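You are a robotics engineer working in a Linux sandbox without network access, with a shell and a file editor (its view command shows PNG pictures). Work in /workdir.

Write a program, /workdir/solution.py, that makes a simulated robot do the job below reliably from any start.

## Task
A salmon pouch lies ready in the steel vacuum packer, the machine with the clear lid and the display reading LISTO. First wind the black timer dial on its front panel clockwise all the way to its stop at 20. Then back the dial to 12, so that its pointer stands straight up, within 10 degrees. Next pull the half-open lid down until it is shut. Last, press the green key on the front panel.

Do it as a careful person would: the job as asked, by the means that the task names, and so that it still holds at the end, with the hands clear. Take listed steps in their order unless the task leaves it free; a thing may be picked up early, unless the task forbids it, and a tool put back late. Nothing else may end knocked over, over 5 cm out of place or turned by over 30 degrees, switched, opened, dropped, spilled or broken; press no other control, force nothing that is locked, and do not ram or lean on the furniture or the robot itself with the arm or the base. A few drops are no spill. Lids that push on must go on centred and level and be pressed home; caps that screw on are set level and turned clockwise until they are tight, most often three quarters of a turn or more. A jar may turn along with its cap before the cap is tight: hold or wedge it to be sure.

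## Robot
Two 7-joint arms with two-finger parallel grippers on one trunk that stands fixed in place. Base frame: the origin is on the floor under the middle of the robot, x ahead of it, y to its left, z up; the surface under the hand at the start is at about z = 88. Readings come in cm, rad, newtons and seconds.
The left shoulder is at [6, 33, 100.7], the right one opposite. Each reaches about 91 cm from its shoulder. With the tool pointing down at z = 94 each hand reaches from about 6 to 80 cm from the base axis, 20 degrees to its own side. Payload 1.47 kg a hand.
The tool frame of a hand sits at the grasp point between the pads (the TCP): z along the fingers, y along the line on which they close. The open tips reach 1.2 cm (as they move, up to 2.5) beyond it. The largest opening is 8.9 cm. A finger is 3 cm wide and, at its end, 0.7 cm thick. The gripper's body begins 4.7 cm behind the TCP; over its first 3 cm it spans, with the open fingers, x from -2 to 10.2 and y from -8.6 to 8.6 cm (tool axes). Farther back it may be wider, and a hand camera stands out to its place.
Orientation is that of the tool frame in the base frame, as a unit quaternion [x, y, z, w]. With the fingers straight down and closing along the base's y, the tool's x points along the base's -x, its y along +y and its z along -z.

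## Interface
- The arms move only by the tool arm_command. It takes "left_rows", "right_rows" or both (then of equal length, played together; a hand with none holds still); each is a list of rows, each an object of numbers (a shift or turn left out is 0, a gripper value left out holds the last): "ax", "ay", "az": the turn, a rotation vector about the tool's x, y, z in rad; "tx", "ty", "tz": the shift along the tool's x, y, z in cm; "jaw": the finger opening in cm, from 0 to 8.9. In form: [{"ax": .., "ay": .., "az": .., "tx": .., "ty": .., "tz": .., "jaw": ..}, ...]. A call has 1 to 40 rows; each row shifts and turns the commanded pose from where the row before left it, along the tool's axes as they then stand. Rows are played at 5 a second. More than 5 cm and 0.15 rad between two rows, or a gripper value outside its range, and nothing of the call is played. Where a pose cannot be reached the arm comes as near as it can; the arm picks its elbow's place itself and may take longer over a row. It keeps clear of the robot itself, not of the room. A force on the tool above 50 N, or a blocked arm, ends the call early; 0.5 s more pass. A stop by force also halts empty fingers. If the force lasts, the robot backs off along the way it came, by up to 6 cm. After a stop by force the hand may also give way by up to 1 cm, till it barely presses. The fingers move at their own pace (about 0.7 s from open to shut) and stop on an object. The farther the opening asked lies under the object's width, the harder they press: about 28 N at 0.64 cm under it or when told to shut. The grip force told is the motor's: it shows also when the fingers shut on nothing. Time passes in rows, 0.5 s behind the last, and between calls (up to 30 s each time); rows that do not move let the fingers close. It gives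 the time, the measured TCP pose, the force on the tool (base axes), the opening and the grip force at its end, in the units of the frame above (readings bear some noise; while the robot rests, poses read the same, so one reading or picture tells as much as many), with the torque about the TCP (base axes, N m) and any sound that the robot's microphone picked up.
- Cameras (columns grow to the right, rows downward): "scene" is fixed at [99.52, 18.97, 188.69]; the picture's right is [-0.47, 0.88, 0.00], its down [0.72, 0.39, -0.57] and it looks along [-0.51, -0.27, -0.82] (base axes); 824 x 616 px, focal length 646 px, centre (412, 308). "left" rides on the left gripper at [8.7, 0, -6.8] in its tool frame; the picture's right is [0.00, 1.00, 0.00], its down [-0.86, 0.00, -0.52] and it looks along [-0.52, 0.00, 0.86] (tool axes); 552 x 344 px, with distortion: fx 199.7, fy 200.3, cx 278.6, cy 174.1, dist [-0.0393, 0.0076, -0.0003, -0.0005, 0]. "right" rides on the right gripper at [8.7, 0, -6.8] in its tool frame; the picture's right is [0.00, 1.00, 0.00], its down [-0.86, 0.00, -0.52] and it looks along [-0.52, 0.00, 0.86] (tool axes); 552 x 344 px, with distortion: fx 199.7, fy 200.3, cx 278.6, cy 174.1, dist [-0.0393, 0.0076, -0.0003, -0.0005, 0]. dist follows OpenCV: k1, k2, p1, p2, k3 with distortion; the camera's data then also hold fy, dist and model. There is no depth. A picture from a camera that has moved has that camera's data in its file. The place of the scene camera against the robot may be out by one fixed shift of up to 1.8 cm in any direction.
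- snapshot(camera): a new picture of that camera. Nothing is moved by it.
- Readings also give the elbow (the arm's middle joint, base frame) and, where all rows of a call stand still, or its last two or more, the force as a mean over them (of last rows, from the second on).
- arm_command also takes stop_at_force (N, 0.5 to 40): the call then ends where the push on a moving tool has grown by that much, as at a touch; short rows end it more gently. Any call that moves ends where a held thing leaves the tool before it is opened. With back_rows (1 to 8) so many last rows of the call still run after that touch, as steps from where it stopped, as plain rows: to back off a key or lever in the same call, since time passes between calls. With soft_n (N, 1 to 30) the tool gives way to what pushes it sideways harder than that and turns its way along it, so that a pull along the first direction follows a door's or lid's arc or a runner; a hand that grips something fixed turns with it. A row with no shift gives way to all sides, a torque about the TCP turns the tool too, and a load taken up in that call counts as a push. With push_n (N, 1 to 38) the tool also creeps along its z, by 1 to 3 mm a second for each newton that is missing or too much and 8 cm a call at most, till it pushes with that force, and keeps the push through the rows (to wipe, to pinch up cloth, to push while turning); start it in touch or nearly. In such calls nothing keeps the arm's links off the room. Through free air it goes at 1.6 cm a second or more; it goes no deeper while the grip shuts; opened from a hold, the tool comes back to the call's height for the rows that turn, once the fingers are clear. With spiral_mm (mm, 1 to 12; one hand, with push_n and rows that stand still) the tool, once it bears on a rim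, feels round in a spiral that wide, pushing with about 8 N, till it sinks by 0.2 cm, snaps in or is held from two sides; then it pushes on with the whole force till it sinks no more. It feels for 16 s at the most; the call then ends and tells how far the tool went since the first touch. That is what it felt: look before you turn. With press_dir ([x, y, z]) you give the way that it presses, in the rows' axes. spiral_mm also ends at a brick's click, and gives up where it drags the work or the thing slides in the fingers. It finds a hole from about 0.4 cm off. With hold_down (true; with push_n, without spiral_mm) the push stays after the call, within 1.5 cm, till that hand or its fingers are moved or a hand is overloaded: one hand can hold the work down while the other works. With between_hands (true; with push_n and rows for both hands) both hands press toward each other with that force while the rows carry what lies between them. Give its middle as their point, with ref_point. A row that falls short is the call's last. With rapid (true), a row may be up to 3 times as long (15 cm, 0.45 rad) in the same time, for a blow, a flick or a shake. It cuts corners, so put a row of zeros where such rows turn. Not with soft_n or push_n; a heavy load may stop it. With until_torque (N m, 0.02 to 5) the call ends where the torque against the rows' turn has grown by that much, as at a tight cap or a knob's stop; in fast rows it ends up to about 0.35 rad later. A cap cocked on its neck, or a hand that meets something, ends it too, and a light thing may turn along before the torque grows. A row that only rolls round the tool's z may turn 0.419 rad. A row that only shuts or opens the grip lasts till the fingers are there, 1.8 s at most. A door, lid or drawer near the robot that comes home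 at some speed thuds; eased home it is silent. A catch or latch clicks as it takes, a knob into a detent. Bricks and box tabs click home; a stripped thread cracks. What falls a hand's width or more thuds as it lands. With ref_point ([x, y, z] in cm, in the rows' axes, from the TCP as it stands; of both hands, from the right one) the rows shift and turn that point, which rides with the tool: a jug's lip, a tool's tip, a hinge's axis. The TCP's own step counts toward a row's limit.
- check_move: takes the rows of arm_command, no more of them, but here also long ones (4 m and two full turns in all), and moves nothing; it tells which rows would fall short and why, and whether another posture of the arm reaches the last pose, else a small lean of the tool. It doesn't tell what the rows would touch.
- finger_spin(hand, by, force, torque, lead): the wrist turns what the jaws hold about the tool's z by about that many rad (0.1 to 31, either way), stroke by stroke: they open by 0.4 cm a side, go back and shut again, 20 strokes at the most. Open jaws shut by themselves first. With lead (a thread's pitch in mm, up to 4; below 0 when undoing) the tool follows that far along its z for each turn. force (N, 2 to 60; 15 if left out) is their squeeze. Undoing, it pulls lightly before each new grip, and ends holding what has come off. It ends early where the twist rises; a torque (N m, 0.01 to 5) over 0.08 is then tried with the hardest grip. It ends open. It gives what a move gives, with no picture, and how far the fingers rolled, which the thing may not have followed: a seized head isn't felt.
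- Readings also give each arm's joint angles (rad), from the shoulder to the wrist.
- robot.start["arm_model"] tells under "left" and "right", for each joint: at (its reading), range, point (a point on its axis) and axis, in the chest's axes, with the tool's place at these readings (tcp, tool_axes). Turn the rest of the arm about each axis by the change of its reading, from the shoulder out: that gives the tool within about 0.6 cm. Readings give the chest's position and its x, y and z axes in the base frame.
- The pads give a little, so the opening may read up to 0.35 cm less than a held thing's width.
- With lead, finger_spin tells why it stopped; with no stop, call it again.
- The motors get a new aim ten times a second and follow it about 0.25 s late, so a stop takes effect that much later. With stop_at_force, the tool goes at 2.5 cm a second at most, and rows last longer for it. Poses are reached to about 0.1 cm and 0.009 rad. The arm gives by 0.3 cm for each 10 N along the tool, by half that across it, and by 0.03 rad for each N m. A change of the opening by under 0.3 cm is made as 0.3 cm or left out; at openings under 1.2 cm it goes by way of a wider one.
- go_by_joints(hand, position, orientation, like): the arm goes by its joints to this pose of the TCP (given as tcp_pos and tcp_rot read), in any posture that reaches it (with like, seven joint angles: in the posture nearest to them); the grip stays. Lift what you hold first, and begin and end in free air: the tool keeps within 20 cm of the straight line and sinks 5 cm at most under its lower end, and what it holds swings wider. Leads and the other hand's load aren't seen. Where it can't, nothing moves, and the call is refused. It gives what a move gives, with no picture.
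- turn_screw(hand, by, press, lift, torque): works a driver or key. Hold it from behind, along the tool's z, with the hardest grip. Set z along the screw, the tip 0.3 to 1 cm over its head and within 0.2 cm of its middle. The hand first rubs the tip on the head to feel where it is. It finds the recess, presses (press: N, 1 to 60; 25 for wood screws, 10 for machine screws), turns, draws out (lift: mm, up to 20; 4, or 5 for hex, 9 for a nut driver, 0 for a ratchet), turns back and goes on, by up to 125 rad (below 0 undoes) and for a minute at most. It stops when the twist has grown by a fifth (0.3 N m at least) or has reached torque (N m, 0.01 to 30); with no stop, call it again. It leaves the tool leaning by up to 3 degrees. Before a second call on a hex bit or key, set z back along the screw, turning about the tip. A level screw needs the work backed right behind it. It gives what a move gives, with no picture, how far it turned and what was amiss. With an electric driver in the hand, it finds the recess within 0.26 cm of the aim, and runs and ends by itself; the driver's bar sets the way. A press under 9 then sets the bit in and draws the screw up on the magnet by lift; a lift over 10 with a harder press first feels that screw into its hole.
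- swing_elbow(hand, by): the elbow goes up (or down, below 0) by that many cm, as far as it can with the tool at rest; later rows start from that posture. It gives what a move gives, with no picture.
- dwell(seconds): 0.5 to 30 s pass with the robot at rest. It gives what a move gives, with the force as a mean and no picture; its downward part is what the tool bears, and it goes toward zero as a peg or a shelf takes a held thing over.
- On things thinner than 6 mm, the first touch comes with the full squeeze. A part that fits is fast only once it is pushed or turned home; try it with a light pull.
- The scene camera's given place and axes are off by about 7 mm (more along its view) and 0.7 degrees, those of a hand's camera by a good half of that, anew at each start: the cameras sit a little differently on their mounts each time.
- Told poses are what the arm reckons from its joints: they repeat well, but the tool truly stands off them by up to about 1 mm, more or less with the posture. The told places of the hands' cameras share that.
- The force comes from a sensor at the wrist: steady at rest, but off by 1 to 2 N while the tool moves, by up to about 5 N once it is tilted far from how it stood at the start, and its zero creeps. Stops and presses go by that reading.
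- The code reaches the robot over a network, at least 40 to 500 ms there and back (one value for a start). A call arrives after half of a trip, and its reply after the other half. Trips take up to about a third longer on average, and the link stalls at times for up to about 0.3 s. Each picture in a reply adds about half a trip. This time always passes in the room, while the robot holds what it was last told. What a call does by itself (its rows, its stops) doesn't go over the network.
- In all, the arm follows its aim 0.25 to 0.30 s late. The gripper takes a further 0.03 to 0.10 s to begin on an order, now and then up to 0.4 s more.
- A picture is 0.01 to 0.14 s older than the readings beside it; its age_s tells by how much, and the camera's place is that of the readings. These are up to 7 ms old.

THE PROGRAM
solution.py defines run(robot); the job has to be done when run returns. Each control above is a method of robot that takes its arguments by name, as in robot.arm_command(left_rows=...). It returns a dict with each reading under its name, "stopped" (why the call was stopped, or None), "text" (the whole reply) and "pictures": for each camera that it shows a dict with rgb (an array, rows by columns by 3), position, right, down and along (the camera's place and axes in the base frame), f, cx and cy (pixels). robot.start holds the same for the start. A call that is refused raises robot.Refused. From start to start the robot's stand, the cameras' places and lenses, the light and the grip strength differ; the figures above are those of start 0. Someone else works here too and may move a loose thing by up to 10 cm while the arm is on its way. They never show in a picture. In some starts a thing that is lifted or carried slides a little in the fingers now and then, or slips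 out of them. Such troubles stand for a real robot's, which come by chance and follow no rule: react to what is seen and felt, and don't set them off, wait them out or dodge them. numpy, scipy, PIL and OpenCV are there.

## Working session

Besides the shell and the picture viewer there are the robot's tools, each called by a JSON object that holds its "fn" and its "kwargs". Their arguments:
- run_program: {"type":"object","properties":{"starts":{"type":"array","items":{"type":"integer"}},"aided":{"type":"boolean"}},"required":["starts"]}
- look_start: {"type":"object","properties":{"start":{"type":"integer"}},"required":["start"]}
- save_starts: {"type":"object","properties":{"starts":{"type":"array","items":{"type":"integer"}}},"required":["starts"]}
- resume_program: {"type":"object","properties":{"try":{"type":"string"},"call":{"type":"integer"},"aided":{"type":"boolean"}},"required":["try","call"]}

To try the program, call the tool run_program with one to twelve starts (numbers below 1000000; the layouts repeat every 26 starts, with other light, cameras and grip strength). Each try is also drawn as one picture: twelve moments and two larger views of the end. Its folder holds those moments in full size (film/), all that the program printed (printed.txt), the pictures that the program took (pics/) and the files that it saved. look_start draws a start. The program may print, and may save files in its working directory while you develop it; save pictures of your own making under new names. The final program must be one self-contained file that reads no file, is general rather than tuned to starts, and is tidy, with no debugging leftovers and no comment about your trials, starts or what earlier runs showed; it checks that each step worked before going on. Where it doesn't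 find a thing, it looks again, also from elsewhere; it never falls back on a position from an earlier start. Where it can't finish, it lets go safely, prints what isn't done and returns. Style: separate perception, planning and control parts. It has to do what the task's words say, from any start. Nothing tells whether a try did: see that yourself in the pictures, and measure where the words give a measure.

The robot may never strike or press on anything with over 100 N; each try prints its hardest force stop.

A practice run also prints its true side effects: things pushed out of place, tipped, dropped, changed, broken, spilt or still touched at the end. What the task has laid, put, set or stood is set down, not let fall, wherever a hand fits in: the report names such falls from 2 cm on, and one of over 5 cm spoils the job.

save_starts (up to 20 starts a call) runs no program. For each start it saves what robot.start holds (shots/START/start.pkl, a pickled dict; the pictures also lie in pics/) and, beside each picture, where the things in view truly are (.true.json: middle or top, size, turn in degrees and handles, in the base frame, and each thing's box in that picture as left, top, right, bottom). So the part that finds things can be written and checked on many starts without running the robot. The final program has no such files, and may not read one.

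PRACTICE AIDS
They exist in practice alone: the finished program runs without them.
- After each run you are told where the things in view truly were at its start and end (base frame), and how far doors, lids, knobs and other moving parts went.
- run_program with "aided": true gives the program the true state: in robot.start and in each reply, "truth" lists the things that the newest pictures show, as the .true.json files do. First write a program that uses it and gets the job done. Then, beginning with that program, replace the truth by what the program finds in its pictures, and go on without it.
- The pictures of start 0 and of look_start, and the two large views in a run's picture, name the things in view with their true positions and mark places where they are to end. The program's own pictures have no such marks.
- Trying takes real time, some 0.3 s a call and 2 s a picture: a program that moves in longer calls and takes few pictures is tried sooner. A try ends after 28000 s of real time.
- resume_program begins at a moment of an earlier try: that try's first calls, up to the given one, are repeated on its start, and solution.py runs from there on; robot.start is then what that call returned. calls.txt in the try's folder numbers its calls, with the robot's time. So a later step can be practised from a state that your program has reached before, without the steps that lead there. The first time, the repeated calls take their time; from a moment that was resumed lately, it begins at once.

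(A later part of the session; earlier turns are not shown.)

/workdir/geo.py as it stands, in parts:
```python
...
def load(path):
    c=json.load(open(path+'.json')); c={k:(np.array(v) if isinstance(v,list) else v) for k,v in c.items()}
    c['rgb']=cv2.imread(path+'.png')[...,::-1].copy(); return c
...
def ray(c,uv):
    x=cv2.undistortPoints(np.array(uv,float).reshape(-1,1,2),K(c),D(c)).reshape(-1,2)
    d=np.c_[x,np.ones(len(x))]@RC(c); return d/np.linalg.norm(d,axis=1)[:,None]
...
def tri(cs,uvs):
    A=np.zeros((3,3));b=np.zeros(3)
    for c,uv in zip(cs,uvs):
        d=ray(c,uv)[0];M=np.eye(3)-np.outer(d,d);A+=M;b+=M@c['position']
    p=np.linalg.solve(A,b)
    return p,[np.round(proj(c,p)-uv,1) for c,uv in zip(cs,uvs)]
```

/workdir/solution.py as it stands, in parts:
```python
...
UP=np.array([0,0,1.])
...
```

View /workdir/pics/m0.png

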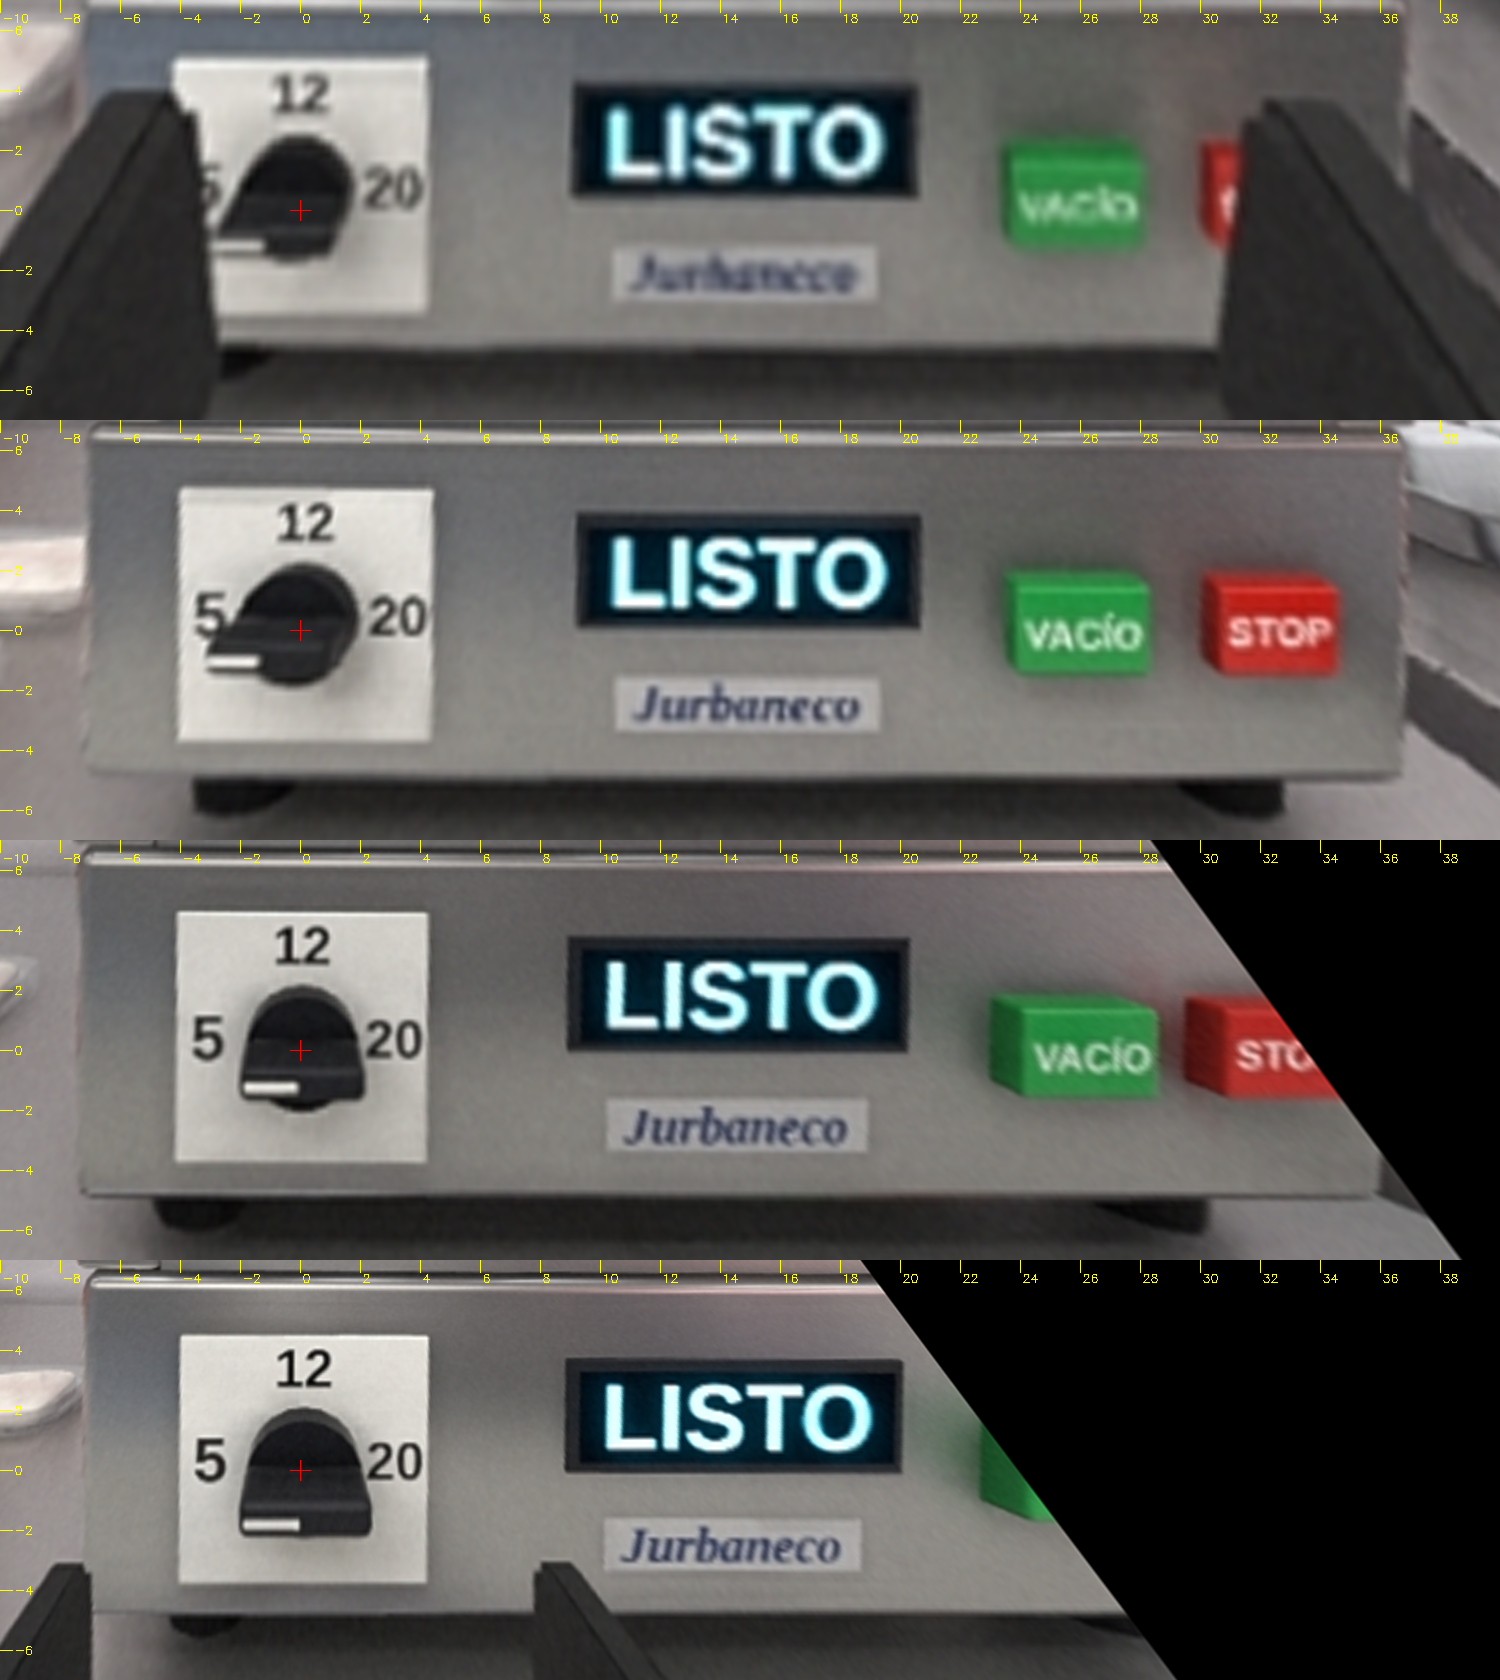

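```bash
cd /workdir; python3 - <<'E'
from geo import *
np.set_printoptions(precision=2,suppress=True,linewidth=200)
o=np.array([79.6,-1.8,96.5]);M=np.array([r,n,UP])
P='runs/003_start0/pics/'
sc=load(P+'000_scene');c6,c10,c13,c16=[load(P+k+'_left') for k in ('006','010','013','016')]
def onz(c,uv,z):
    d=ray(c,uv)[0];return M@(c['position']+d*(z-c['position'][2])/d[2]-o)
print('table edge',onz(sc,(393,288),88),onz(sc,(508,612),88),onz(c10,((1400-938)/1.7,538/1.7),88))
for nm,a,b in [('bar FL',(448-0,878-585),(1371-938,925-585)),('bar FR',(503,878-585),(1457-938,925-585)),('ptr in',(474,874-585),(1410-938,920-585)),('ptr out',(450,874-585),(1375-938,920-585)),('plate TL',(409,793-585),(1316-938,799-585)),('plate BR',(533,903-585),(1490-938,948-585))]:
    p,e=tri([c13,c16],[np.array(a)/1.7,np.array(b)/1.7]);print(nm,M@(p-o),e)
for nm,a,b in [('handle L',(414,48),(287,345)),('handle R',(569,48),(265,235)),('post L',(417,84),(254,367)),('post R',(561,84),(236,249))]:
    p,e=tri([c6,sc],[np.array(a)/1.7,np.array(b,float)]);print(nm,M@(p-o),e)
for nm,p in dict(handle=[69.6,-13,133],hinge=[102.6,-46,111.2],key=[60.5,-19.5,96.5],keyc=[61,-19.9,96.5],dial=[78.1,-.3,96.5]).items(): print(nm,M@(np.array(p)-o))
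im=cv2.imread('shots/5/pics/000_scene.png')[100:560,150:500]
im2=cv2.imread('shots/14/pics/000_scene.png')[120:580,130:480]
cv2.imwrite('pics/m0.png',cv2.resize(np.hstack([im,im2]),None,fx=2.4,fy=2.4,interpolation=cv2.INTER_CUBIC))
E
```

```text
table edge [ 44.53 -18.69  -8.5 ] [-15.95 -18.78  -8.5 ] [ 12.15 -18.79  -8.5 ]
bar FL [-1.62 -2.92  0.14] [array([-0.1, -0. ]), array([0.1, 0. ])]
bar FR [ 1.81 -3.07  0.23] [array([ 0.6, -0.2]), array([-0.9,  0.3])]
ptr in [-0.02 -2.96  0.43] [array([-0.1,  0. ]), array([ 0.1, -0. ])]
ptr out [-1.46 -2.99  0.45] [array([0.1, 0. ]), array([-0.2, -0.1])]
plate TL [-4.13  0.5   4.34] [array([0.1, 0.4]), array([-0.1, -0.6])]
plate BR [ 4.46  0.4  -4.1 ] [array([-0.1,  0. ]), array([ 0.1, -0. ])]
handle L [ 7.44  1.6  37.12] [array([ 0.2, -0.2]), array([0.1, 0.5])]
handle R [22.76  1.36 37.03] [array([ 0., -0.]), array([0. , 0.1])]
post L [ 7.15  5.38 34.84] [array([ 0.7, -0.6]), array([0.4, 1.7])]
post R [23.26  5.06 34.86] [array([ 1.2, -1.1]), array([-0.1,  2.3])]
handle [14.99  0.85 36.5 ]
hinge [14.99 47.52 14.7 ]
key [26.02 -0.99  0.  ]
keyc [25.95 -0.35  0.  ]
dial [ 0.   -2.12  0.  ]
```

View /workdir/pics/m0.png

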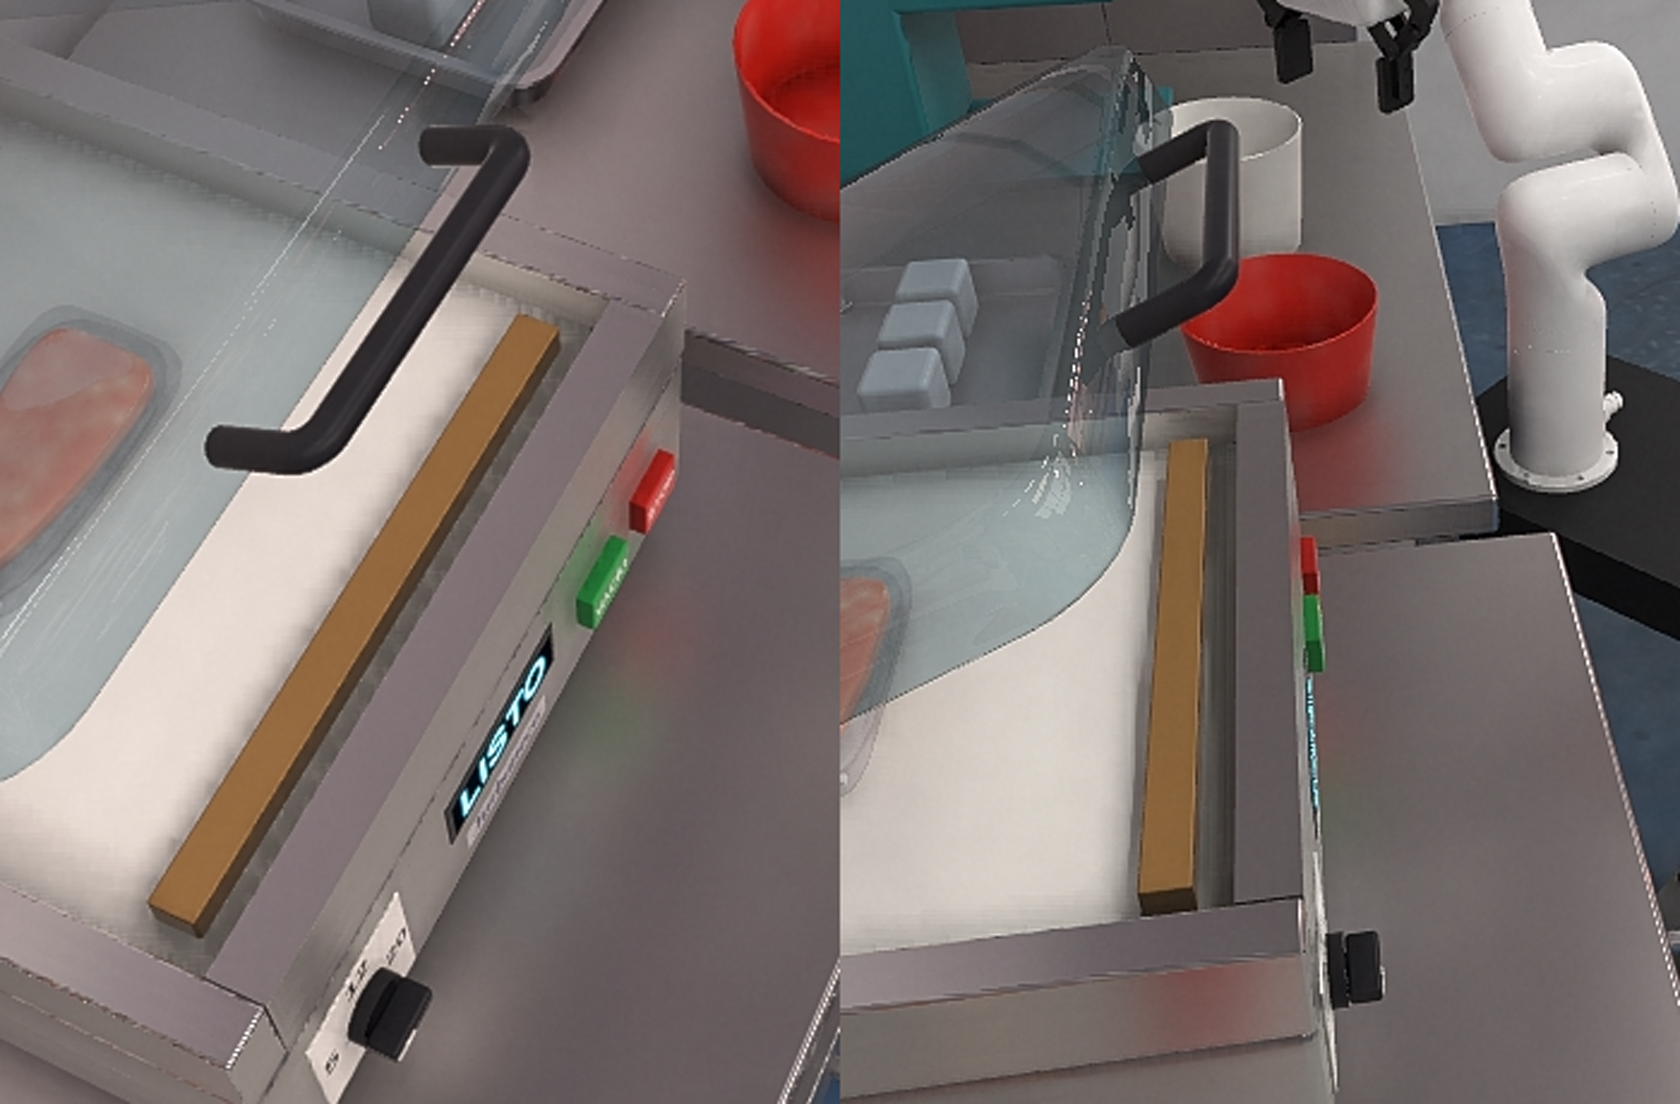

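```bash
cd /workdir; cat > solution.py <<'E'
import numpy as np
from scipy.spatial.transform import Rotation as Rot
np.set_printoptions(precision=2,suppress=True,linewidth=200)
UP=np.array([0,0,1.])
def rows_to(p0,R0,p1,R1,step=3.0,turn=0.12):
    rv=Rot.from_matrix(R0.T@R1).as_rotvec()
    n=int(max(1,np.ceil(np.linalg.norm(p1-p0)/step),np.ceil(np.linalg.norm(rv)/turn)))
    rows=[];R=R0
    for i in range(n):
        t=R.T@(p1-p0)/n
        rows.append(dict(tx=t[0],ty=t[1],tz=t[2],ax=rv[0]/n,ay=rv[1]/n,az=rv[2]/n))
        R=R@Rot.from_rotvec(rv/n).as_matrix()
    return [{k:float(v) for k,v in r.items()} for r in rows]
def run(robot):
    s=robot.start
    th={t['name']:t for t in s['truth']}
    o=np.array(th['vacuum time dial']['pivot'])
    n=np.array([1,-1,0])/2**.5;r=np.cross(n,UP);M=np.array([r,n,UP])
    R=np.c_[UP,r,n]
    st=[s];T=[th]
    def log(tag):
        s=st[0]
        T[0].update({t['name']:t for t in s.get('truth',[])})
        Q=Rot.from_quat(s['left_tcp_rot']).as_matrix()
        print(f"{tag:10s} t={s['time_s']:.1f} p",M@(np.array(s['left_tcp_pos'])-o),'rv',np.degrees(Rot.from_matrix(R.T@Q).as_rotvec()).round(1),'F',M@np.array(s['left_force']),'T',M@np.array(s['left_ft_torque']),'w',s['left_grip_width'],s['left_grasp_force'],'stop',s['stopped'],'|',[T[0][k]['now'] for k in ('vacuum time dial','vacuum packer lid','vacuum start key')],np.array(s['left_joint angles']),[l for l in s['text'].split('\n') if 'sound' in l or 'hear' in l],[k for k in s if not k.startswith(('left','right','chest')) and k not in ('text','time_s','stopped','pictures','truth')])
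    def cmd(tag,rows,**k):
        st[0]=robot.arm_command(left_rows=rows,**k);log(tag)
    def snap():
        x=robot.snapshot(camera='left');T[0].update({t['name']:t for t in x.get('truth',[])});print('   snap',[T[0][k]['now'] for k in ('vacuum time dial','vacuum packer lid','vacuum start key')])
    def go(tag,p,Q,jaw=None,step=3.0,turn=.12,**k):
        s=st[0]
        rows=rows_to(np.array(s['left_tcp_pos']),Rot.from_quat(s['left_tcp_rot']).as_matrix(),o+np.array(p)@M,Q,step,turn)
        if jaw is not None: rows[0]['jaw']=jaw
        for i in range(0,len(rows),40): cmd(tag,rows[i:i+40],**k)
    def ori(pitch=0,roll=0): return R@Rot.from_rotvec([0,np.radians(pitch),0]).as_matrix()@Rot.from_rotvec([0,0,np.radians(roll)]).as_matrix()
    go('a',[13,-30,22],ori(-45))
    go('view',[13,-22,5],ori(0));snap()
    go('v2',[0,-9,2],ori(0));snap()
    go('v3',[0,-9,2],ori(0,90),jaw=3.5);snap()
    go('v4',[0,-9,2],ori(0,0));
    go('v5',[0,-9,2],ori(0,-90));snap()
    go('pre',[0,-7,0],ori(0,-90));snap()
    go('in',[0,-4,0],ori(0,-90),step=.5,stop_at_force=5);snap()
    cmd('grip',[{'jaw':0.0}]);snap()
    for i in range(11):
        cmd(f'turn{i}',[{'az':np.radians(7.5)}]*2)
        if i%3==2:snap()
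    for i in range(10):
        cmd(f'fine{i}',[{'az':np.radians(2.5)}]);snap()
        if abs(np.array(st[0]['left_ft_torque'])@n)>1.0:break
    print(st[0]['text'])
    go('back',[0,-4,0],ori(0,0));snap()
    cmd('open',[{'jaw':3.5}]);snap()
    go('out',[0,-9,0],ori(0,0));snap()
    go('out',[15,-20,20],ori(0,0),jaw=6);snap()
    go('out',[15,-16,36],ori(0,0));snap()
    a=np.radians(25);H=np.array([15,47.52,14.7])
    def lid(a,rad): return H+rad*np.array([0,-np.cos(np.radians(a)),np.sin(np.radians(a))])
    go('prelid',lid(25,60),ori(-25,-90));snap()
    go('lid',lid(25,52),ori(-25,-90),step=1,stop_at_force=5);snap()
    cmd('grip',[{'jaw':0.0}]);snap()
    for a in [24,22,19,16,13,10,7,5,3,2,1,.5,0,-.5,-1]:
        go(f'lid{a}',lid(a,52),ori(-a,-90),step=1)
        if a in (16,5,2,1,0,-1):snap()
        if abs(st[0]['left_force'][2])>35:break
    cmd('open',[{'jaw':6}]);snap()
    go('out',lid(0,62),ori(0,-90));snap()
    go('out',[15,-22,8],ori(0,0),jaw=0);snap()
    go('key',[26,-7,0],ori(0,0));snap()
    go('key',[26,-4,0],ori(0,0),step=.5,stop_at_force=3);snap()
    for i in range(12):
        cmd(f'push{i}',[{'tz':.15}]);snap()
        if abs(np.array(st[0]['left_force'])@n)>20:break
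    go('out',[26,-9,0],ori(0,0));snap()
    go('out',[15,-22,8],ori(0,0),jaw=8.9);snap()
    robot.dwell(seconds=5);snap()
E
```

```text
(no output)
```

{"fn": "run_program", "kwargs": {"starts": [0], "aided": true}}

```text
start 0: the program ran to its end; ended at 139 s after 123 calls; force stops 0; side effects: none; picture: runs/004_start0/film.png
truly, at the start (base frame, cm): vacuum time dial middle [78.7, -0.9, 96.5], turned to 0.0 degrees (shut 0.0, open 180.0); vacuum packer lid middle [87.7, -31.2, 123.0], turned to 25.0 degrees (shut 0.0, open 60.0); vacuum start key middle [61.0, -19.9, 96.5], slid to -0.0 (shut 0.0, open 0.5); vacuum stop key middle [56.4, -24.5, 96.5], slid to -0.0 (shut 0.0, open 0.5); ice bowl middle [30.8, -52.0, 92.5], turned 45.0 degrees
truly, at the end (base frame, cm): vacuum time dial middle [78.7, -0.9, 96.5], turned to 90.6 degrees (shut 0.0, open 180.0); vacuum packer lid middle [85.6, -29.0, 113.0], turned to -0.0 degrees (shut 0.0, open 60.0); vacuum start key middle [61.0, -19.9, 96.5], slid to -0.0 (shut 0.0, open 0.5); vacuum stop key middle [56.4, -24.5, 96.5], slid to -0.0 (shut 0.0, open 0.5); packing counter first drawer middle [70.5, 0.2, 75.3], slid to 0.0 (shut 0.0, open 34.0); ice bowl middle [30.8, -52.0, 92.5], turned 45.0 degrees
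truly, parts that move: vacuum time dial turns from 0 (shut) to 180 (open) degrees: 0 at the start, 0 to 180 on the way, 90.6 at the end; vacuum packer lid turns from 0 (shut) to 60 (open) degrees: 25 at the start, -0 to 25 on the way, -0 at the end; vacuum start key slides from 0 (shut) to 5 (open) mm: -0 at the start, -0 to 5 on the way, -0 at the end; vacuum stop key slides from 0 (shut) to 5 (open) mm: -0 at the start, -0 to -0 on the way, -0 at the end; packing counter first drawer slides from 0 (shut) to 340 (open) mm: 0 at the start, 0 to 0 on the way, 0 at the end
117.1 p [25.74 -3.41 -0.06] rv [-1.3  0.1 -0.1] F [ 0.35 -0.92  0.  ] T [ 0.03 -0.01 -0.02] w 0.0 17.0 stop None | [90.6, -0.0, 0.03] [ 0.8   0.53 -0.06  1.85  3.06  0.81 -3.05] [] []
   snap [90.6, -0.0, 0.04]
push4      t=118.4 p [25.72 -3.26 -0.06] rv [-1.2  0.  -0.3] F [-0.64 -1.63  0.2 ] T [ 0.02 -0.02  0.  ] w 0.0 17.4 stop None | [90.6, -0.0, 0.18] [ 0.8   0.53 -0.06  1.84  3.06  0.81 -3.05] [] []
   snap [90.6, -0.0, 0.18]
push5      t=119.8 p [25.74 -3.13 -0.04] rv [-1.2  0.  -0.3] F [-1.48 -2.19  0.1 ] T [ 0.04 -0.03  0.01] w 0.0 22.0 stop None | [90.6, -0.0, 0.3] [ 0.8   0.54 -0.06  1.84  3.06  0.81 -3.05] ['heard: click'] ['heard']
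   snap [90.6, -0.0, 0.3]
push6      t=121.1 p [25.79 -2.99 -0.05] rv [-1.2  0.  -0.3] F [-0.85 -2.97 -0.4 ] T [ 0.07 -0.01  0.  ] w 0.0 22.6 stop None | [90.6, -0.0, 0.43] [ 0.8   0.54 -0.06  1.83  3.06  0.81 -3.05] [] []
   snap [90.6, -0.0, 0.43]
push7      t=122.5 p [25.78 -2.91 -0.06] rv [-1.3  0.1 -0.1] F [-1.13 -4.53  0.2 ] T [ 0.04 -0.01 -0.05] w 0.0 22.4 stop None | [90.6, -0.0, 0.5] [ 0.8   0.54 -0.06  1.83  3.06  0.8  -3.05] [] []
   snap [90.6, -0.0, 0.5]
push8      t=123.9 p [25.79 -2.91 -0.06] rv [-1.3  0.1 -0.1] F [-0.99 -9.05  1.  ] T [ 0.08 -0.02  0.  ] w 0.0 22.5 stop None | [90.6, -0.0, 0.5] [ 0.8   0.54 -0.06  1.83  3.06  0.8  -3.05] [] []
   snap [90.6, -0.0, 0.5]
push9      t=125.2 p [25.78 -2.9  -0.06] rv [-1.2  0.  -0.3] F [ -0.99 -11.88   1.7 ] T [ 0.07 -0.01  0.03] w 0.0 21.6 stop None | [90.6, -0.0, 0.5] [ 0.8   0.55 -0.06  1.83  3.06  0.8  -3.05] [] []
   snap [90.6, -0.0, 0.5]
push10     t=126.6 p [25.79 -2.89 -0.06] rv [-1.3  0.1 -0.1] F [ -0.71 -17.54   2.6 ] T [ 0.14 -0.01  0.  ] w 0.0 22.0 stop None | [90.6, -0.0, 0.5] [ 0.8   0.55 -0.06  1.82  3.06  0.8  -3.05] [] []
   snap [90.6, -0.0, 0.5]
push11     t=128.0 p [25.78 -2.88 -0.06] rv [-1.3  0.1 -0.1] F [ -0.64 -20.44   3.3 ] T [ 0.13 -0.02  0.01] w 0.0 22.3 stop None | [90.6, -0.0, 0.5] [ 0.8   0.55 -0.06  1.82  3.06  0.8  -3.05] [] []
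   snap [90.6, -0.0, 0.5]
out        t=129.3 p [25.78 -2.88 -0.06] rv [-1.3  0.1 -0.1] F [ -0.71 -20.65   3.1 ] T [ 0.16 -0.04  0.01] w 0.0 21.9 stop None | [90.6, -0.0, 0.5] [ 0.8   0.55 -0.06  1.82  3.06  0.8  -3.05] [] []
   snap [90.6, -0.0, 0.5]
out        t=132.9 p [ 15.02 -21.21   8.12] rv [-0.1 -0.1 -0.1] F [-0.57 -0.   -0.3 ] T [ 0.07 -0.01 -0.07] w 8.88 0.1 stop None | [90.6, -0.0, -0.0] [ 0.64 -0.09 -0.17  2.44  2.7   0.82 -2.85] [] []
   snap [90.6, -0.0, -0.0]
   snap [90.6, -0.0, -0.0]
```

```bash
cd /workdir/runs/004_start0; grep -vE "^(left_|right_|chest|time_s|   snap)" printed.txt | sed -e 's/ \[\] \[\]//' -e 's/stop None//' -e 's/  */ /g'| head -62; ls pics | grep png | tr '\n' ' '
```

```text
a t=4.9 p [ 12.99 -29.97 22. ] rv [ -0.2 -45.1 -0.3] F [-0.28 -0.28 0.2 ] T [ 0.01 -0.01 -0.04] w 8.88 0.0 | [0.0, 25.0, -0.0] [ 1.01 -0.54 -0.49 2.2 -0.04 0.66 -0.27]
view t=7.3 p [ 13.04 -21.99 4.98] rv [-0. -0. 0.1] F [-0.21 0.07 0.1 ] T [-0.01 -0.01 0. ] w 8.88 0.1 | [0.0, 25.0, -0.0] [ 2.39 -0.96 -1.89 2.53 -0.35 -1.02 -0.77]
v2 t=9.8 p [-0.06 -8.99 2.03] rv [-0.1 0. -0. ] F [ 0.21 -0.21 0.2 ] T [ 0.01 -0.02 0.04] w 8.88 0.1 | [0.0, 25.0, -0.0] [ 2.55 -1.35 -1.93 1.83 -0.62 -0.55 -0.74]
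v3 t=13.8 p [-0.13 -9.04 2.08] rv [-0. 0. 90.3] F [-0.21 -0.07 -0.2 ] T [ 0.05 -0.02 -0.02] w 3.48 0.0 | [0.0, 25.0, -0.0] [ 2.79 -1.06 -2.38 1.72 -0.83 -0.78 -1.69]
v4 t=17.8 p [ 0.01 -8.98 2.02] rv [ 0. 0.1 -0.4] F [-0.21 -0.21 0. ] T [ 0.01 -0.02 -0.02] w 3.48 0.1 | [0.0, 25.0, -0.0] [ 2.53 -1.41 -1.86 1.85 -0.54 -0.53 -0.87]
v5 t=21.4 p [ 0.04 -8.99 1.98] rv [ -0.3 -0. -89.8] F [-0.28 -0. -0.1 ] T [ 0.03 -0.01 -0.01] w 3.48 0.1 | [0.0, 25.0, -0.0] [ 2.48 -1.69 -1.52 1.91 0.08 -0.46 -0.2 ]
pre t=22.7 p [-0.04 -7.01 -0.02] rv [ 0.2 0.3 -90.1] F [-0.42 0. -0.2 ] T [ 0.04 -0.01 -0.04] w 3.48 0.0 | [0.0, 25.0, -0.0] [ 2.55 -1.74 -1.52 1.82 0.04 -0.45 -0.21]
in t=25.3 p [ 0.04 -4.02 -0.05] rv [ 0.2 -0.5 -89.9] F [-0.28 -0.14 -0.1 ] T [ 0.03 -0.03 -0.02] w 3.48 0.0 | [0.0, 25.0, -0.0] [ 2.65 -1.71 -1.52 1.69 0.05 -0.4 -0.2 ]
grip t=26.9 p [ 0.04 -4.02 -0.01] rv [ 0.1 -0.4 -89.8] F [0. 0.14 1.1 ] T [0. 0. 0.03] w 1.08 27.8 | [0.2, 25.0, -0.0] [ 2.65 -1.72 -1.52 1.69 0.04 -0.4 -0.2 ]
turn0 t=28.4 p [ 0.04 -4.02 -0.04] rv [ -0.1 -0.3 -74.6] F [-0. -0.28 0. ] T [ 0.01 0.04 -0.11] w 1.08 27.5 | [15.3, 25.0, -0.0] [ 2.65 -1.69 -1.57 1.68 -0.07 -0.41 -0.31]
turn1 t=29.6 p [ 0.04 -4.01 -0.06] rv [ -0.1 -0.2 -59.8] F [ 0.21 -0.35 -0.2 ] T [0.15 0.02 0.1 ] w 1.08 28.2 | [30.1, 25.0, -0.0] [ 2.65 -1.66 -1.62 1.68 -0.18 -0.41 -0.42]
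turn2 t=30.8 p [ 0.02 -4.01 -0.08] rv [ -0. -0.2 -44.6] F [-0.21 -0.35 0.2 ] T [-0. -0.04 0.07] w 1.08 27.4 | [45.2, 25.0, -0.0] [ 2.66 -1.62 -1.68 1.67 -0.29 -0.41 -0.53]
turn3 t=33.1 p [-0. -4.02 -0.09] rv [ 0.1 -0.3 -29.9] F [-1.06 1.06 -0.2 ] T [-0.11 -0.07 -0.04] w 1.08 27.5 | [60.0, 25.0, -0.0] [ 2.67 -1.58 -1.74 1.66 -0.4 -0.43 -0.64]
turn4 t=34.3 p [-0.01 -4.02 -0.09] rv [ 0.2 -0.4 -14.5] F [-1.84 0.71 -1.3 ] T [ 0.37 -0.01 0.16] w 1.08 28.1 | [75.4, 25.0, -0.0] [ 2.68 -1.53 -1.81 1.64 -0.5 -0.45 -0.75]
turn5 t=35.7 p [-0.04 -4.02 -0.08] rv [ 0. -0.4 0.4] F [-2.97 0.85 -0.4 ] T [-0.65 -0.07 0.02] w 1.08 28.1 | [90.3, 25.0, -0.0] [ 2.69 -1.49 -1.87 1.61 -0.59 -0.46 -0.86] ['heard: click'] ['heard']
turn6 t=37.4 p [-0.06 -4.02 -0.06] rv [-0.2 -0.5 15. ] F [-3.82 1.13 -1.4 ] T [-0.07 -0.06 0.13] w 1.08 27.9 | [105.0, 25.0, -0.0] [ 2.71 -1.45 -1.94 1.59 -0.68 -0.48 -0.97]
turn7 t=38.6 p [-0.09 -4.02 -0.05] rv [-0.3 -0.4 30.2] F [-3.25 0.28 -0.6 ] T [ 0.07 0. -0.05] w 1.08 28.5 | [120.1, 25.0, -0.0] [ 2.74 -1.4 -2.02 1.56 -0.75 -0.51 -1.09]
turn8 t=39.8 p [-0.11 -4.02 -0.03] rv [-0.3 -0.4 45.1] F [-4.1 0.14 -0.3 ] T [-0.16 -0.03 0.2 ] w 1.08 27.7 | [135.0, 25.0, -0.0] [ 2.77 -1.35 -2.1 1.53 -0.81 -0.55 -1.21]
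turn9 t=41.4 p [-0.13 -4. 0.02] rv [-0.3 -0.4 60.3] F [-3.68 -2.55 -0.2 ] T [-0.11 0.02 0.34] w 1.08 28.1 | [150.2, 25.0, -0.0] [ 2.83 -1.28 -2.22 1.49 -0.86 -0.6 -1.31]
turn10 t=42.6 p [-0.12 -4. 0.04] rv [-0.3 -0.5 75.3] F [-4.45 -0.35 -0.4 ] T [-0.11 -0.07 0.6 ] w 1.08 27.7 | [165.2, 25.0, -0.0] [ 2.88 -1.24 -2.31 1.47 -0.86 -0.65 -1.48]
fine0 t=43.6 p [-0.12 -4. 0.04] rv [-0.1 -0.6 77.6] F [-4.74 -0.92 0.2 ] T [-0.1 -0.01 0.51] w 1.08 27.7 | [167.5, 25.0, -0.0] [ 2.88 -1.23 -2.33 1.47 -0.86 -0.66 -1.5 ]
fine1 t=44.9 p [-0.12 -4. 0.05] rv [-0.3 -0.5 80.1] F [-5.73 0.35 0. ] T [-0.03 -0.01 -0.07] w 1.08 28.0 | [170.0, 25.0, -0.0] [ 2.89 -1.22 -2.34 1.47 -0.86 -0.66 -1.53]
fine2 t=46.3 p [-0.12 -4. 0.05] rv [-0.3 -0.5 82.6] F [-5.44 -1.2 -0.1 ] T [ 0.01 -0.02 -0.41] w 1.08 27.8 | [172.5, 25.0, -0.0] [ 2.9 -1.22 -2.35 1.46 -0.87 -0.67 -1.55]
fine3 t=47.6 p [-0.12 -4. 0.05] rv [-0.4 -0.4 85.2] F [-4.53 -1.41 -0.3 ] T [0.01 0.04 0.11] w 1.08 28.0 | [175.1, 25.0, -0.0] [ 2.91 -1.21 -2.37 1.46 -0.87 -0.68 -1.59]
fine4 t=49.0 p [-0.11 -3.99 0.06] rv [-0.4 -0.4 87.5] F [-3.11 -0.14 -0.1 ] T [-0.02 0.02 0.12] w 1.08 28.1 | [177.5, 25.0, -0.0] [ 2.92 -1.21 -2.38 1.46 -0.86 -0.68 -1.62]
fine5 t=50.4 p [-0.11 -3.99 0.06] rv [-0.4 -0.3 89.9] F [-3.75 0.21 -0.2 ] T [-0.01 -0.03 0.08] w 1.08 27.7 | [179.9, 25.0, -0.0] [ 2.9 -1.22 -2.35 1.46 -0.87 -0.67 -1.69] ['heard: click'] ['heard']
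fine6 t=51.8 p [-0.11 -4. 0.06] rv [-0.3 -0.3 91. ] F [-4.6 -2.33 -0.3 ] T [-0.06 -0.93 0.35] w 1.16 28.4 | [180.0, 25.0, -0.0] [ 2.9 -1.22 -2.36 1.46 -0.87 -0.67 -1.7 ]
fine7 t=53.1 p [-0.08 -4. 0.05] rv [-0.2 -0.1 93.4] F [-5.16 0.92 -0.3 ] T [-0.01 -1.05 0.12] w 1.28 27.9 | [180.0, 25.0, -0.0] [ 2.89 -1.23 -2.33 1.47 -0.87 -0.67 -1.77]
left joints allow a turn about the tool's z of: [1.396, -6.283]
back t=57.0 p [-0.02 -4.01 0.01] rv [ 0.1 -0.3 1.8] F [-3.82 -1.13 0. ] T [-0.59 -0.09 0.06] w 1.08 27.7 | [91.8, 25.0, -0.0] [ 2.68 -1.53 -1.82 1.63 -0.51 -0.45 -1.02]
open t=59.4 p [ 0.16 -3.97 -0.06] rv [-0.3 -0.3 1.8] F [-0.07 0.21 0. ] T [ 0.02 -0.02 -0.01] w 3.48 0.1 | [90.6, 25.0, -0.0] [ 2.68 -1.54 -1.81 1.63 -0.52 -0.44 -1.01]
out t=61.0 p [ 0.06 -9.07 -0.12] rv [0.1 0.2 0.2] F [-0.64 -0.21 0.1 ] T [ 0.02 -0.02 -0.1 ] w 3.48 0.1 | [90.6, 25.0, -0.0] [ 2.52 -1.5 -1.83 1.86 -0.53 -0.52 -1. ]
out t=64.1 p [ 14.87 -20.02 20.02] rv [ 0.1 0.1 -0.1] F [-0.49 -0.35 0. ] T [ 0.04 -0.02 -0.06] w 6.0 0.0 | [90.6, 25.0, -0.0] [ 2.16 -0.73 -1.39 2.44 0.06 -0.74 -0.76]
out t=66.5 p [ 15.01 -15.95 36.04] rv [-0.1 -0.3 -0.1] F [-0.28 -0.14 0.1 ] T [ 0.02 -0.02 -0.01] w 6.0 0.1 | [90.6, 25.0, -0.0] [ 2.01 -0.43 -1.18 2.01 0.26 -0.31 -0.64]
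prelid t=70.7 p [14.98 -6.92 40.04] rv [ 19.4 -19.8 -88.4] F [-0.21 -0.49 -0.3 ] T [ 0.1 -0.01 0. ] w 6.0 0.1 | [90.6, 25.0, -0.0] [ 1.3 0.45 -1.13 1.09 1.01 0.82 0.93]
lid t=75.2 p [14.96 0.41 36.63] rv [ 19.7 -19.5 -88.4] F [-1.2 -0.07 -0.6 ] T [ 0.09 -0.06 -0.08] w 6.0 0.1 | [90.6, 25.0, -0.0] [ 0.95 0.74 -0.97 0.68 1.13 0.87 1.05]
grip t=77.0 p [15. 0.4 36.65] rv [ 19.8 -19.3 -88.4] F [-0. -1.13 -0.3 ] T [-0.11 -0.08 0.12] w 1.56 28.1 | [90.6, 25.0, -0.0] [ 0.96 0.74 -0.98 0.69 1.13 0.87 1.05]
lid24 t=78.4 p [15. 0.06 35.93] rv [ 18.8 -18.6 -88.5] F [-0.99 3.25 1. ] T [0.19 0.08 0.2 ] w 1.56 27.6 | [90.6, 24.1, -0.0] [ 1.04 0.69 -0.98 0.83 1.14 0.8 0.97]
lid22 t=79.8 p [14.99 -0.69 34.13] rv [ 17. -17.3 -88.8] F [0.21 1.63 1.4 ] T [ 0.11 -0.08 -0.12] w 1.56 27.9 | [90.6, 21.9, -0.0] [ 1.16 0.61 -0.96 1.04 1.17 0.67 0.84]
lid19 t=81.2 p [14.99 -1.58 31.73] rv [ 14.7 -15.1 -89.1] F [-0.92 4.31 1.4 ] T [0.26 0.08 0. ] w 1.56 28.0 | [90.6, 19.1, -0.0] [ 1.26 0.54 -0.97 1.23 1.29 0.54 0.65]
lid16 t=82.5 p [14.99 -2.47 29.04] rv [ 12.4 -12.6 -89.4] F [-1.91 5.02 1.5 ] T [ 0.18 0.12 -0.32] w 1.56 28.0 | [90.6, 16.0, -0.0] [ 1.29 0.47 -0.89 1.37 1.44 0.4 0.43]
lid13 t=84.3 p [15.01 -3.13 26.42] rv [ 10.3 -10.1 -89.6] F [-1.41 6.08 1.6 ] T [ 0.26 0.02 -0.23] w 1.56 28.1 | [90.6, 13.0, -0.0] [ 1.28 0.42 -0.81 1.45 1.67 0.32 0.14]
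lid10 t=85.7 p [15. -3.7 23.67] rv [ 7.8 -7.6 -89.7] F [-1.77 6.86 1.4 ] T [ 0.18 0.01 -0.11] w 1.56 28.1 | [90.6, 9.9, -0.0] [ 1.27 0.4 -0.77 1.51 1.99 0.31 -0.2 ]
lid7 t=87.1 p [15.02 -4.09 21.14] rv [ 5.7 -5.4 -89.8] F [-2.76 7.14 2.2 ] T [ 0.17 0. -0.37] w 1.56 27.3 | [90.6, 7.1, -0.0] [ 1.29 0.4 -0.8 1.57 2.26 0.36 -0.47]
lid5 t=88.3 p [14.98 -4.26 19.28] rv [ 4.1 -4. -89.9] F [-1.98 5.8 2.8 ] T [ 0.2 0.1 -0.17] w 1.56 28.0 | [90.6, 5.0, -0.0] [ 1.3 0.41 -0.82 1.62 2.42 0.42 -0.61]
lid3 t=89.8 p [14.99 -4.43 17.39] rv [ 2.3 -2.4 -90. ] F [-0.78 7.42 3. ] T [0.17 0.23 0.48] w 1.56 27.9 | [90.6, 2.9, -0.0] [ 1.31 0.41 -0.84 1.68 2.54 0.5 -0.73]
lid2 t=90.8 p [14.99 -4.45 16.5 ] rv [ 1.6 -1.7 -90. ] F [-1.84 6.65 2.2 ] T [-0.03 0.27 -0.2 ] w 1.56 27.7 | [90.6, 2.0, -0.0] [ 1.31 0.42 -0.84 1.71 2.6 0.54 -0.78]
lid1 t=92.2 p [14.98 -4.49 15.65] rv [ 0.7 -0.8 -90. ] F [-1.56 6.22 2.4 ] T [ 0.06 0.08 -0.05] w 1.56 27.8 | [90.6, 1.1, -0.0] [ 1.31 0.43 -0.85 1.73 2.65 0.58 -0.82]
lid0.5 t=93.6 p [14.98 -4.5 15.12] rv [ 0.2 -0.2 -90. ] F [-1.91 7.14 2.8 ] T [ 0.17 0.06 -0.16] w 1.56 27.7 | [90.6, 0.5, -0.0] [ 1.31 0.44 -0.85 1.74 2.68 0.61 -0.85]
lid0 t=94.6 p [14.98 -4.53 14.8 ] rv [ -0.1 -0.1 -90. ] F [-2.4 5.66 3.6 ] T [ 0.17 0.04 -0.18] w 1.56 28.1 | [90.6, 0.1, -0.0] [ 1.31 0.44 -0.85 1.75 2.69 0.62 -0.86]
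lid-0.5 t=95.9 p [15. -4.52 14.68] rv [ -0. 0.3 -90. ] F [-2.26 5.09 8.5 ] T [-0.15 0.21 -0.08] w 1.56 28.1 | [90.6, -0.0, -0.0] [ 1.31 0.45 -0.85 1.75 2.7 0.63 -0.86]
lid-1 t=96.9 p [15. -4.49 14.66] rv [ -1.4 1.6 -90. ] F [-0.21 -0.64 17. ] T [-0.05 0.09 0.22] w 1.56 28.7 | [90.6, -0.0, -0.0] [ 1.31 0.45 -0.85 1.77 2.74 0.67 -0.9 ]
open t=99.1 p [14.98 -4.51 14.6 ] rv [ -1.5 1.8 -90. ] F [-0.42 -0.42 0. ] T [ 0.03 -0.01 -0.04] w 6.04 0.1 | [90.6, -0.0, -0.0] [ 1.31 0.45 -0.85 1.77 2.75 0.67 -0.9 ]
out t=101.2 p [ 15.15 -14.5 13.37] rv [ 0.8 -1.4 -90. ] F [-0.21 0.35 -0.2 ] T [ 0.04 -0.03 -0.01] w 6.04 0.0 | [90.6, -0.0, -0.0] [ 1.42 0.04 -0.9 2.13 2.67 0.62 -1.16]
out t=105.3 p [ 14.98 -22.06 8.03] rv [-0. 0. -0.1] F [-0.07 -0.07 -0.5 ] T [ 0.09 -0.02 -0.01] w 0.0 17.2 | [90.6, -0.0, -0.0] [ 1.31 -0.17 -0.84 2.46 2.7 0.79 -2.95]
key t=108.1 p [25.31 -7.64 0.49] rv [-0.6 0.1 -0.3] F [-0.07 -0.07 -0.2 ] T [ 0.05 -0.02 -0.01] w 0.0 17.4 | [90.6, -0.0, -0.0] [ 0.8 0.4 -0.06 2.04 3.07 0.87 -3.06]
key t=111.0 p [25.78 -3.99 -0.03] rv [-1.2 0.1 -0.2] F [-0.21 -0.21 0. ] T [ 0.03 -0.01 -0.02] w 0.0 17.9 | [90.6, -0.0, -0.0] [ 0.8 0.51 -0.06 1.88 3.06 0.82 -3.05]
push0 t=112.5 p [25.8 -3.85 -0.05] rv [-1.3 0.1 -0.1] F [-0.21 -0.21 -0.5 ] T [ 0.1 -0.01 -0.01] w 0.0 17.1 | [90.6, -0.0, -0.0] [ 0.8 0.52 -0.06 1.87 3.06 0.82 -3.05]
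push1 t=114.0 p [25.76 -3.66 -0.03] rv [-1.3 0.1 -0.1] F [-0.42 -0.42 -0.3 ] T [ 0.07 -0.01 -0.04] w 0.0 17.2 | [90.6, -0.0, -0.0] [ 0.8 0.52 -0.06 1.86 3.06 0.82 -3.05]
push2 t=115.5 p [25.79 -3.54 -0.03] rv [-1.3 0.1 -0.1] F [-0.14 -0.42 0.2 ] T [-0.01 -0.02 0.01] w 0.0 16.9 | [90.6, -0.0, -0.0] [ 0.8 0.53 -0.06 1.85 3.06 0.81 -3.05]
push3 t=117.1 p [25.74 -3.41 -0.06] rv [-1.3 0.1 -0.1] F [ 0.35 -0.92 0. ] T [ 0.03 -0.01 -0.02] w 0.0 17.0 | [90.6, -0.0, 0.03] [ 0.8 0.53 -0.06 1.85 3.06 0.81 -3.05]
push4 t=118.4 p [25.72 -3.26 -0.06] rv [-1.2 0. -0.3] F [-0.64 -1.63 0.2 ] T [ 0.02 -0.02 0. ] w 0.0 17.4 | [90.6, -0.0, 0.18] [ 0.8 0.53 -0.06 1.84 3.06 0.81 -3.05]
000_left.png 000_right.png 000_scene.png 004_left.png 006_left.png 009_left.png 013_left.png 015_left.png 017_left.png 020_left.png 024_left.png 029_left.png 034_left.png 038_left.png 041_left.png 043_left.png 045_left.png 048_left.png 050_left.png 052_left.png 054_left.png 057_left.png 059_left.png 061_left.png 064_left.png 066_left.png 069_left.png 071_left.png 074_left.png 080_left.png 086_left.png 089_left.png 091_left.png 095_left.png 098_left.png 101_left.png 103_left.png 106_left.png 108_left.png 111_left.png 113_left.png 115_left.png 117_left.png 120_left.png 122_left.png 124_left.png 126_left.png 128_left.png 131_left.png 133_left.png 135_left.png 137_left.png 139_left.png 142_left.png 144_left.png 
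```

View /workdir/runs/004_start0/film.png

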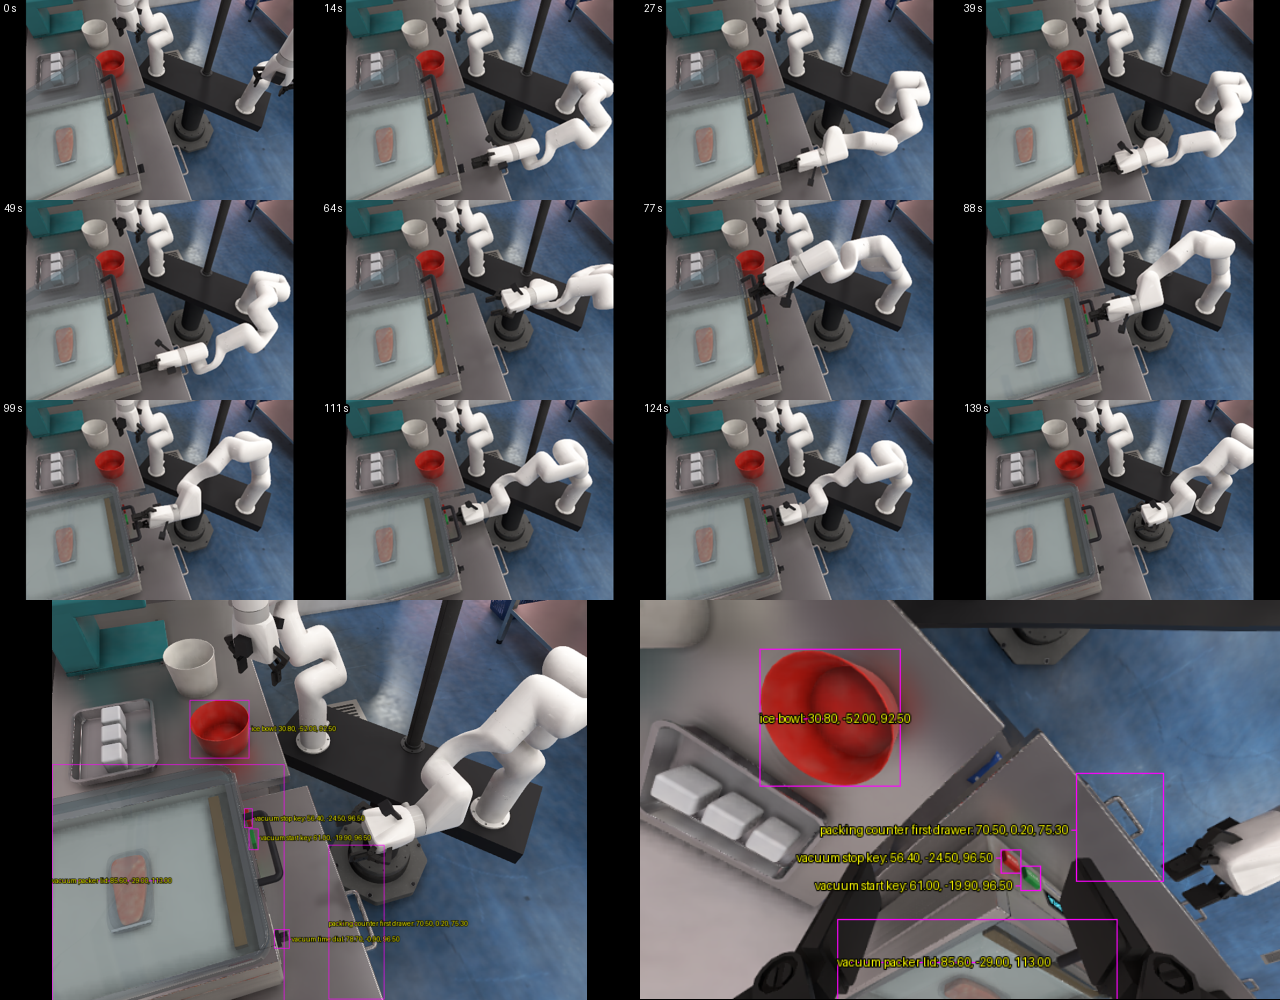

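```bash
cd /workdir/runs/004_start0/pics; python3 - <<'E'
import cv2,numpy as np
ks=('006','009','013','020','054','061','064','066','069','074','098','101','103','106','126','144')
ims=[cv2.putText(cv2.imread(f'{k}_left.png'),k,(5,20),0,.7,(0,255,255),2) for k in ks]
cv2.imwrite('/workdir/pics/m0.png',np.vstack([np.hstack(ims[i:i+4]) for i in (0,4,8,12)]))
E
```

```text
(no output)
```

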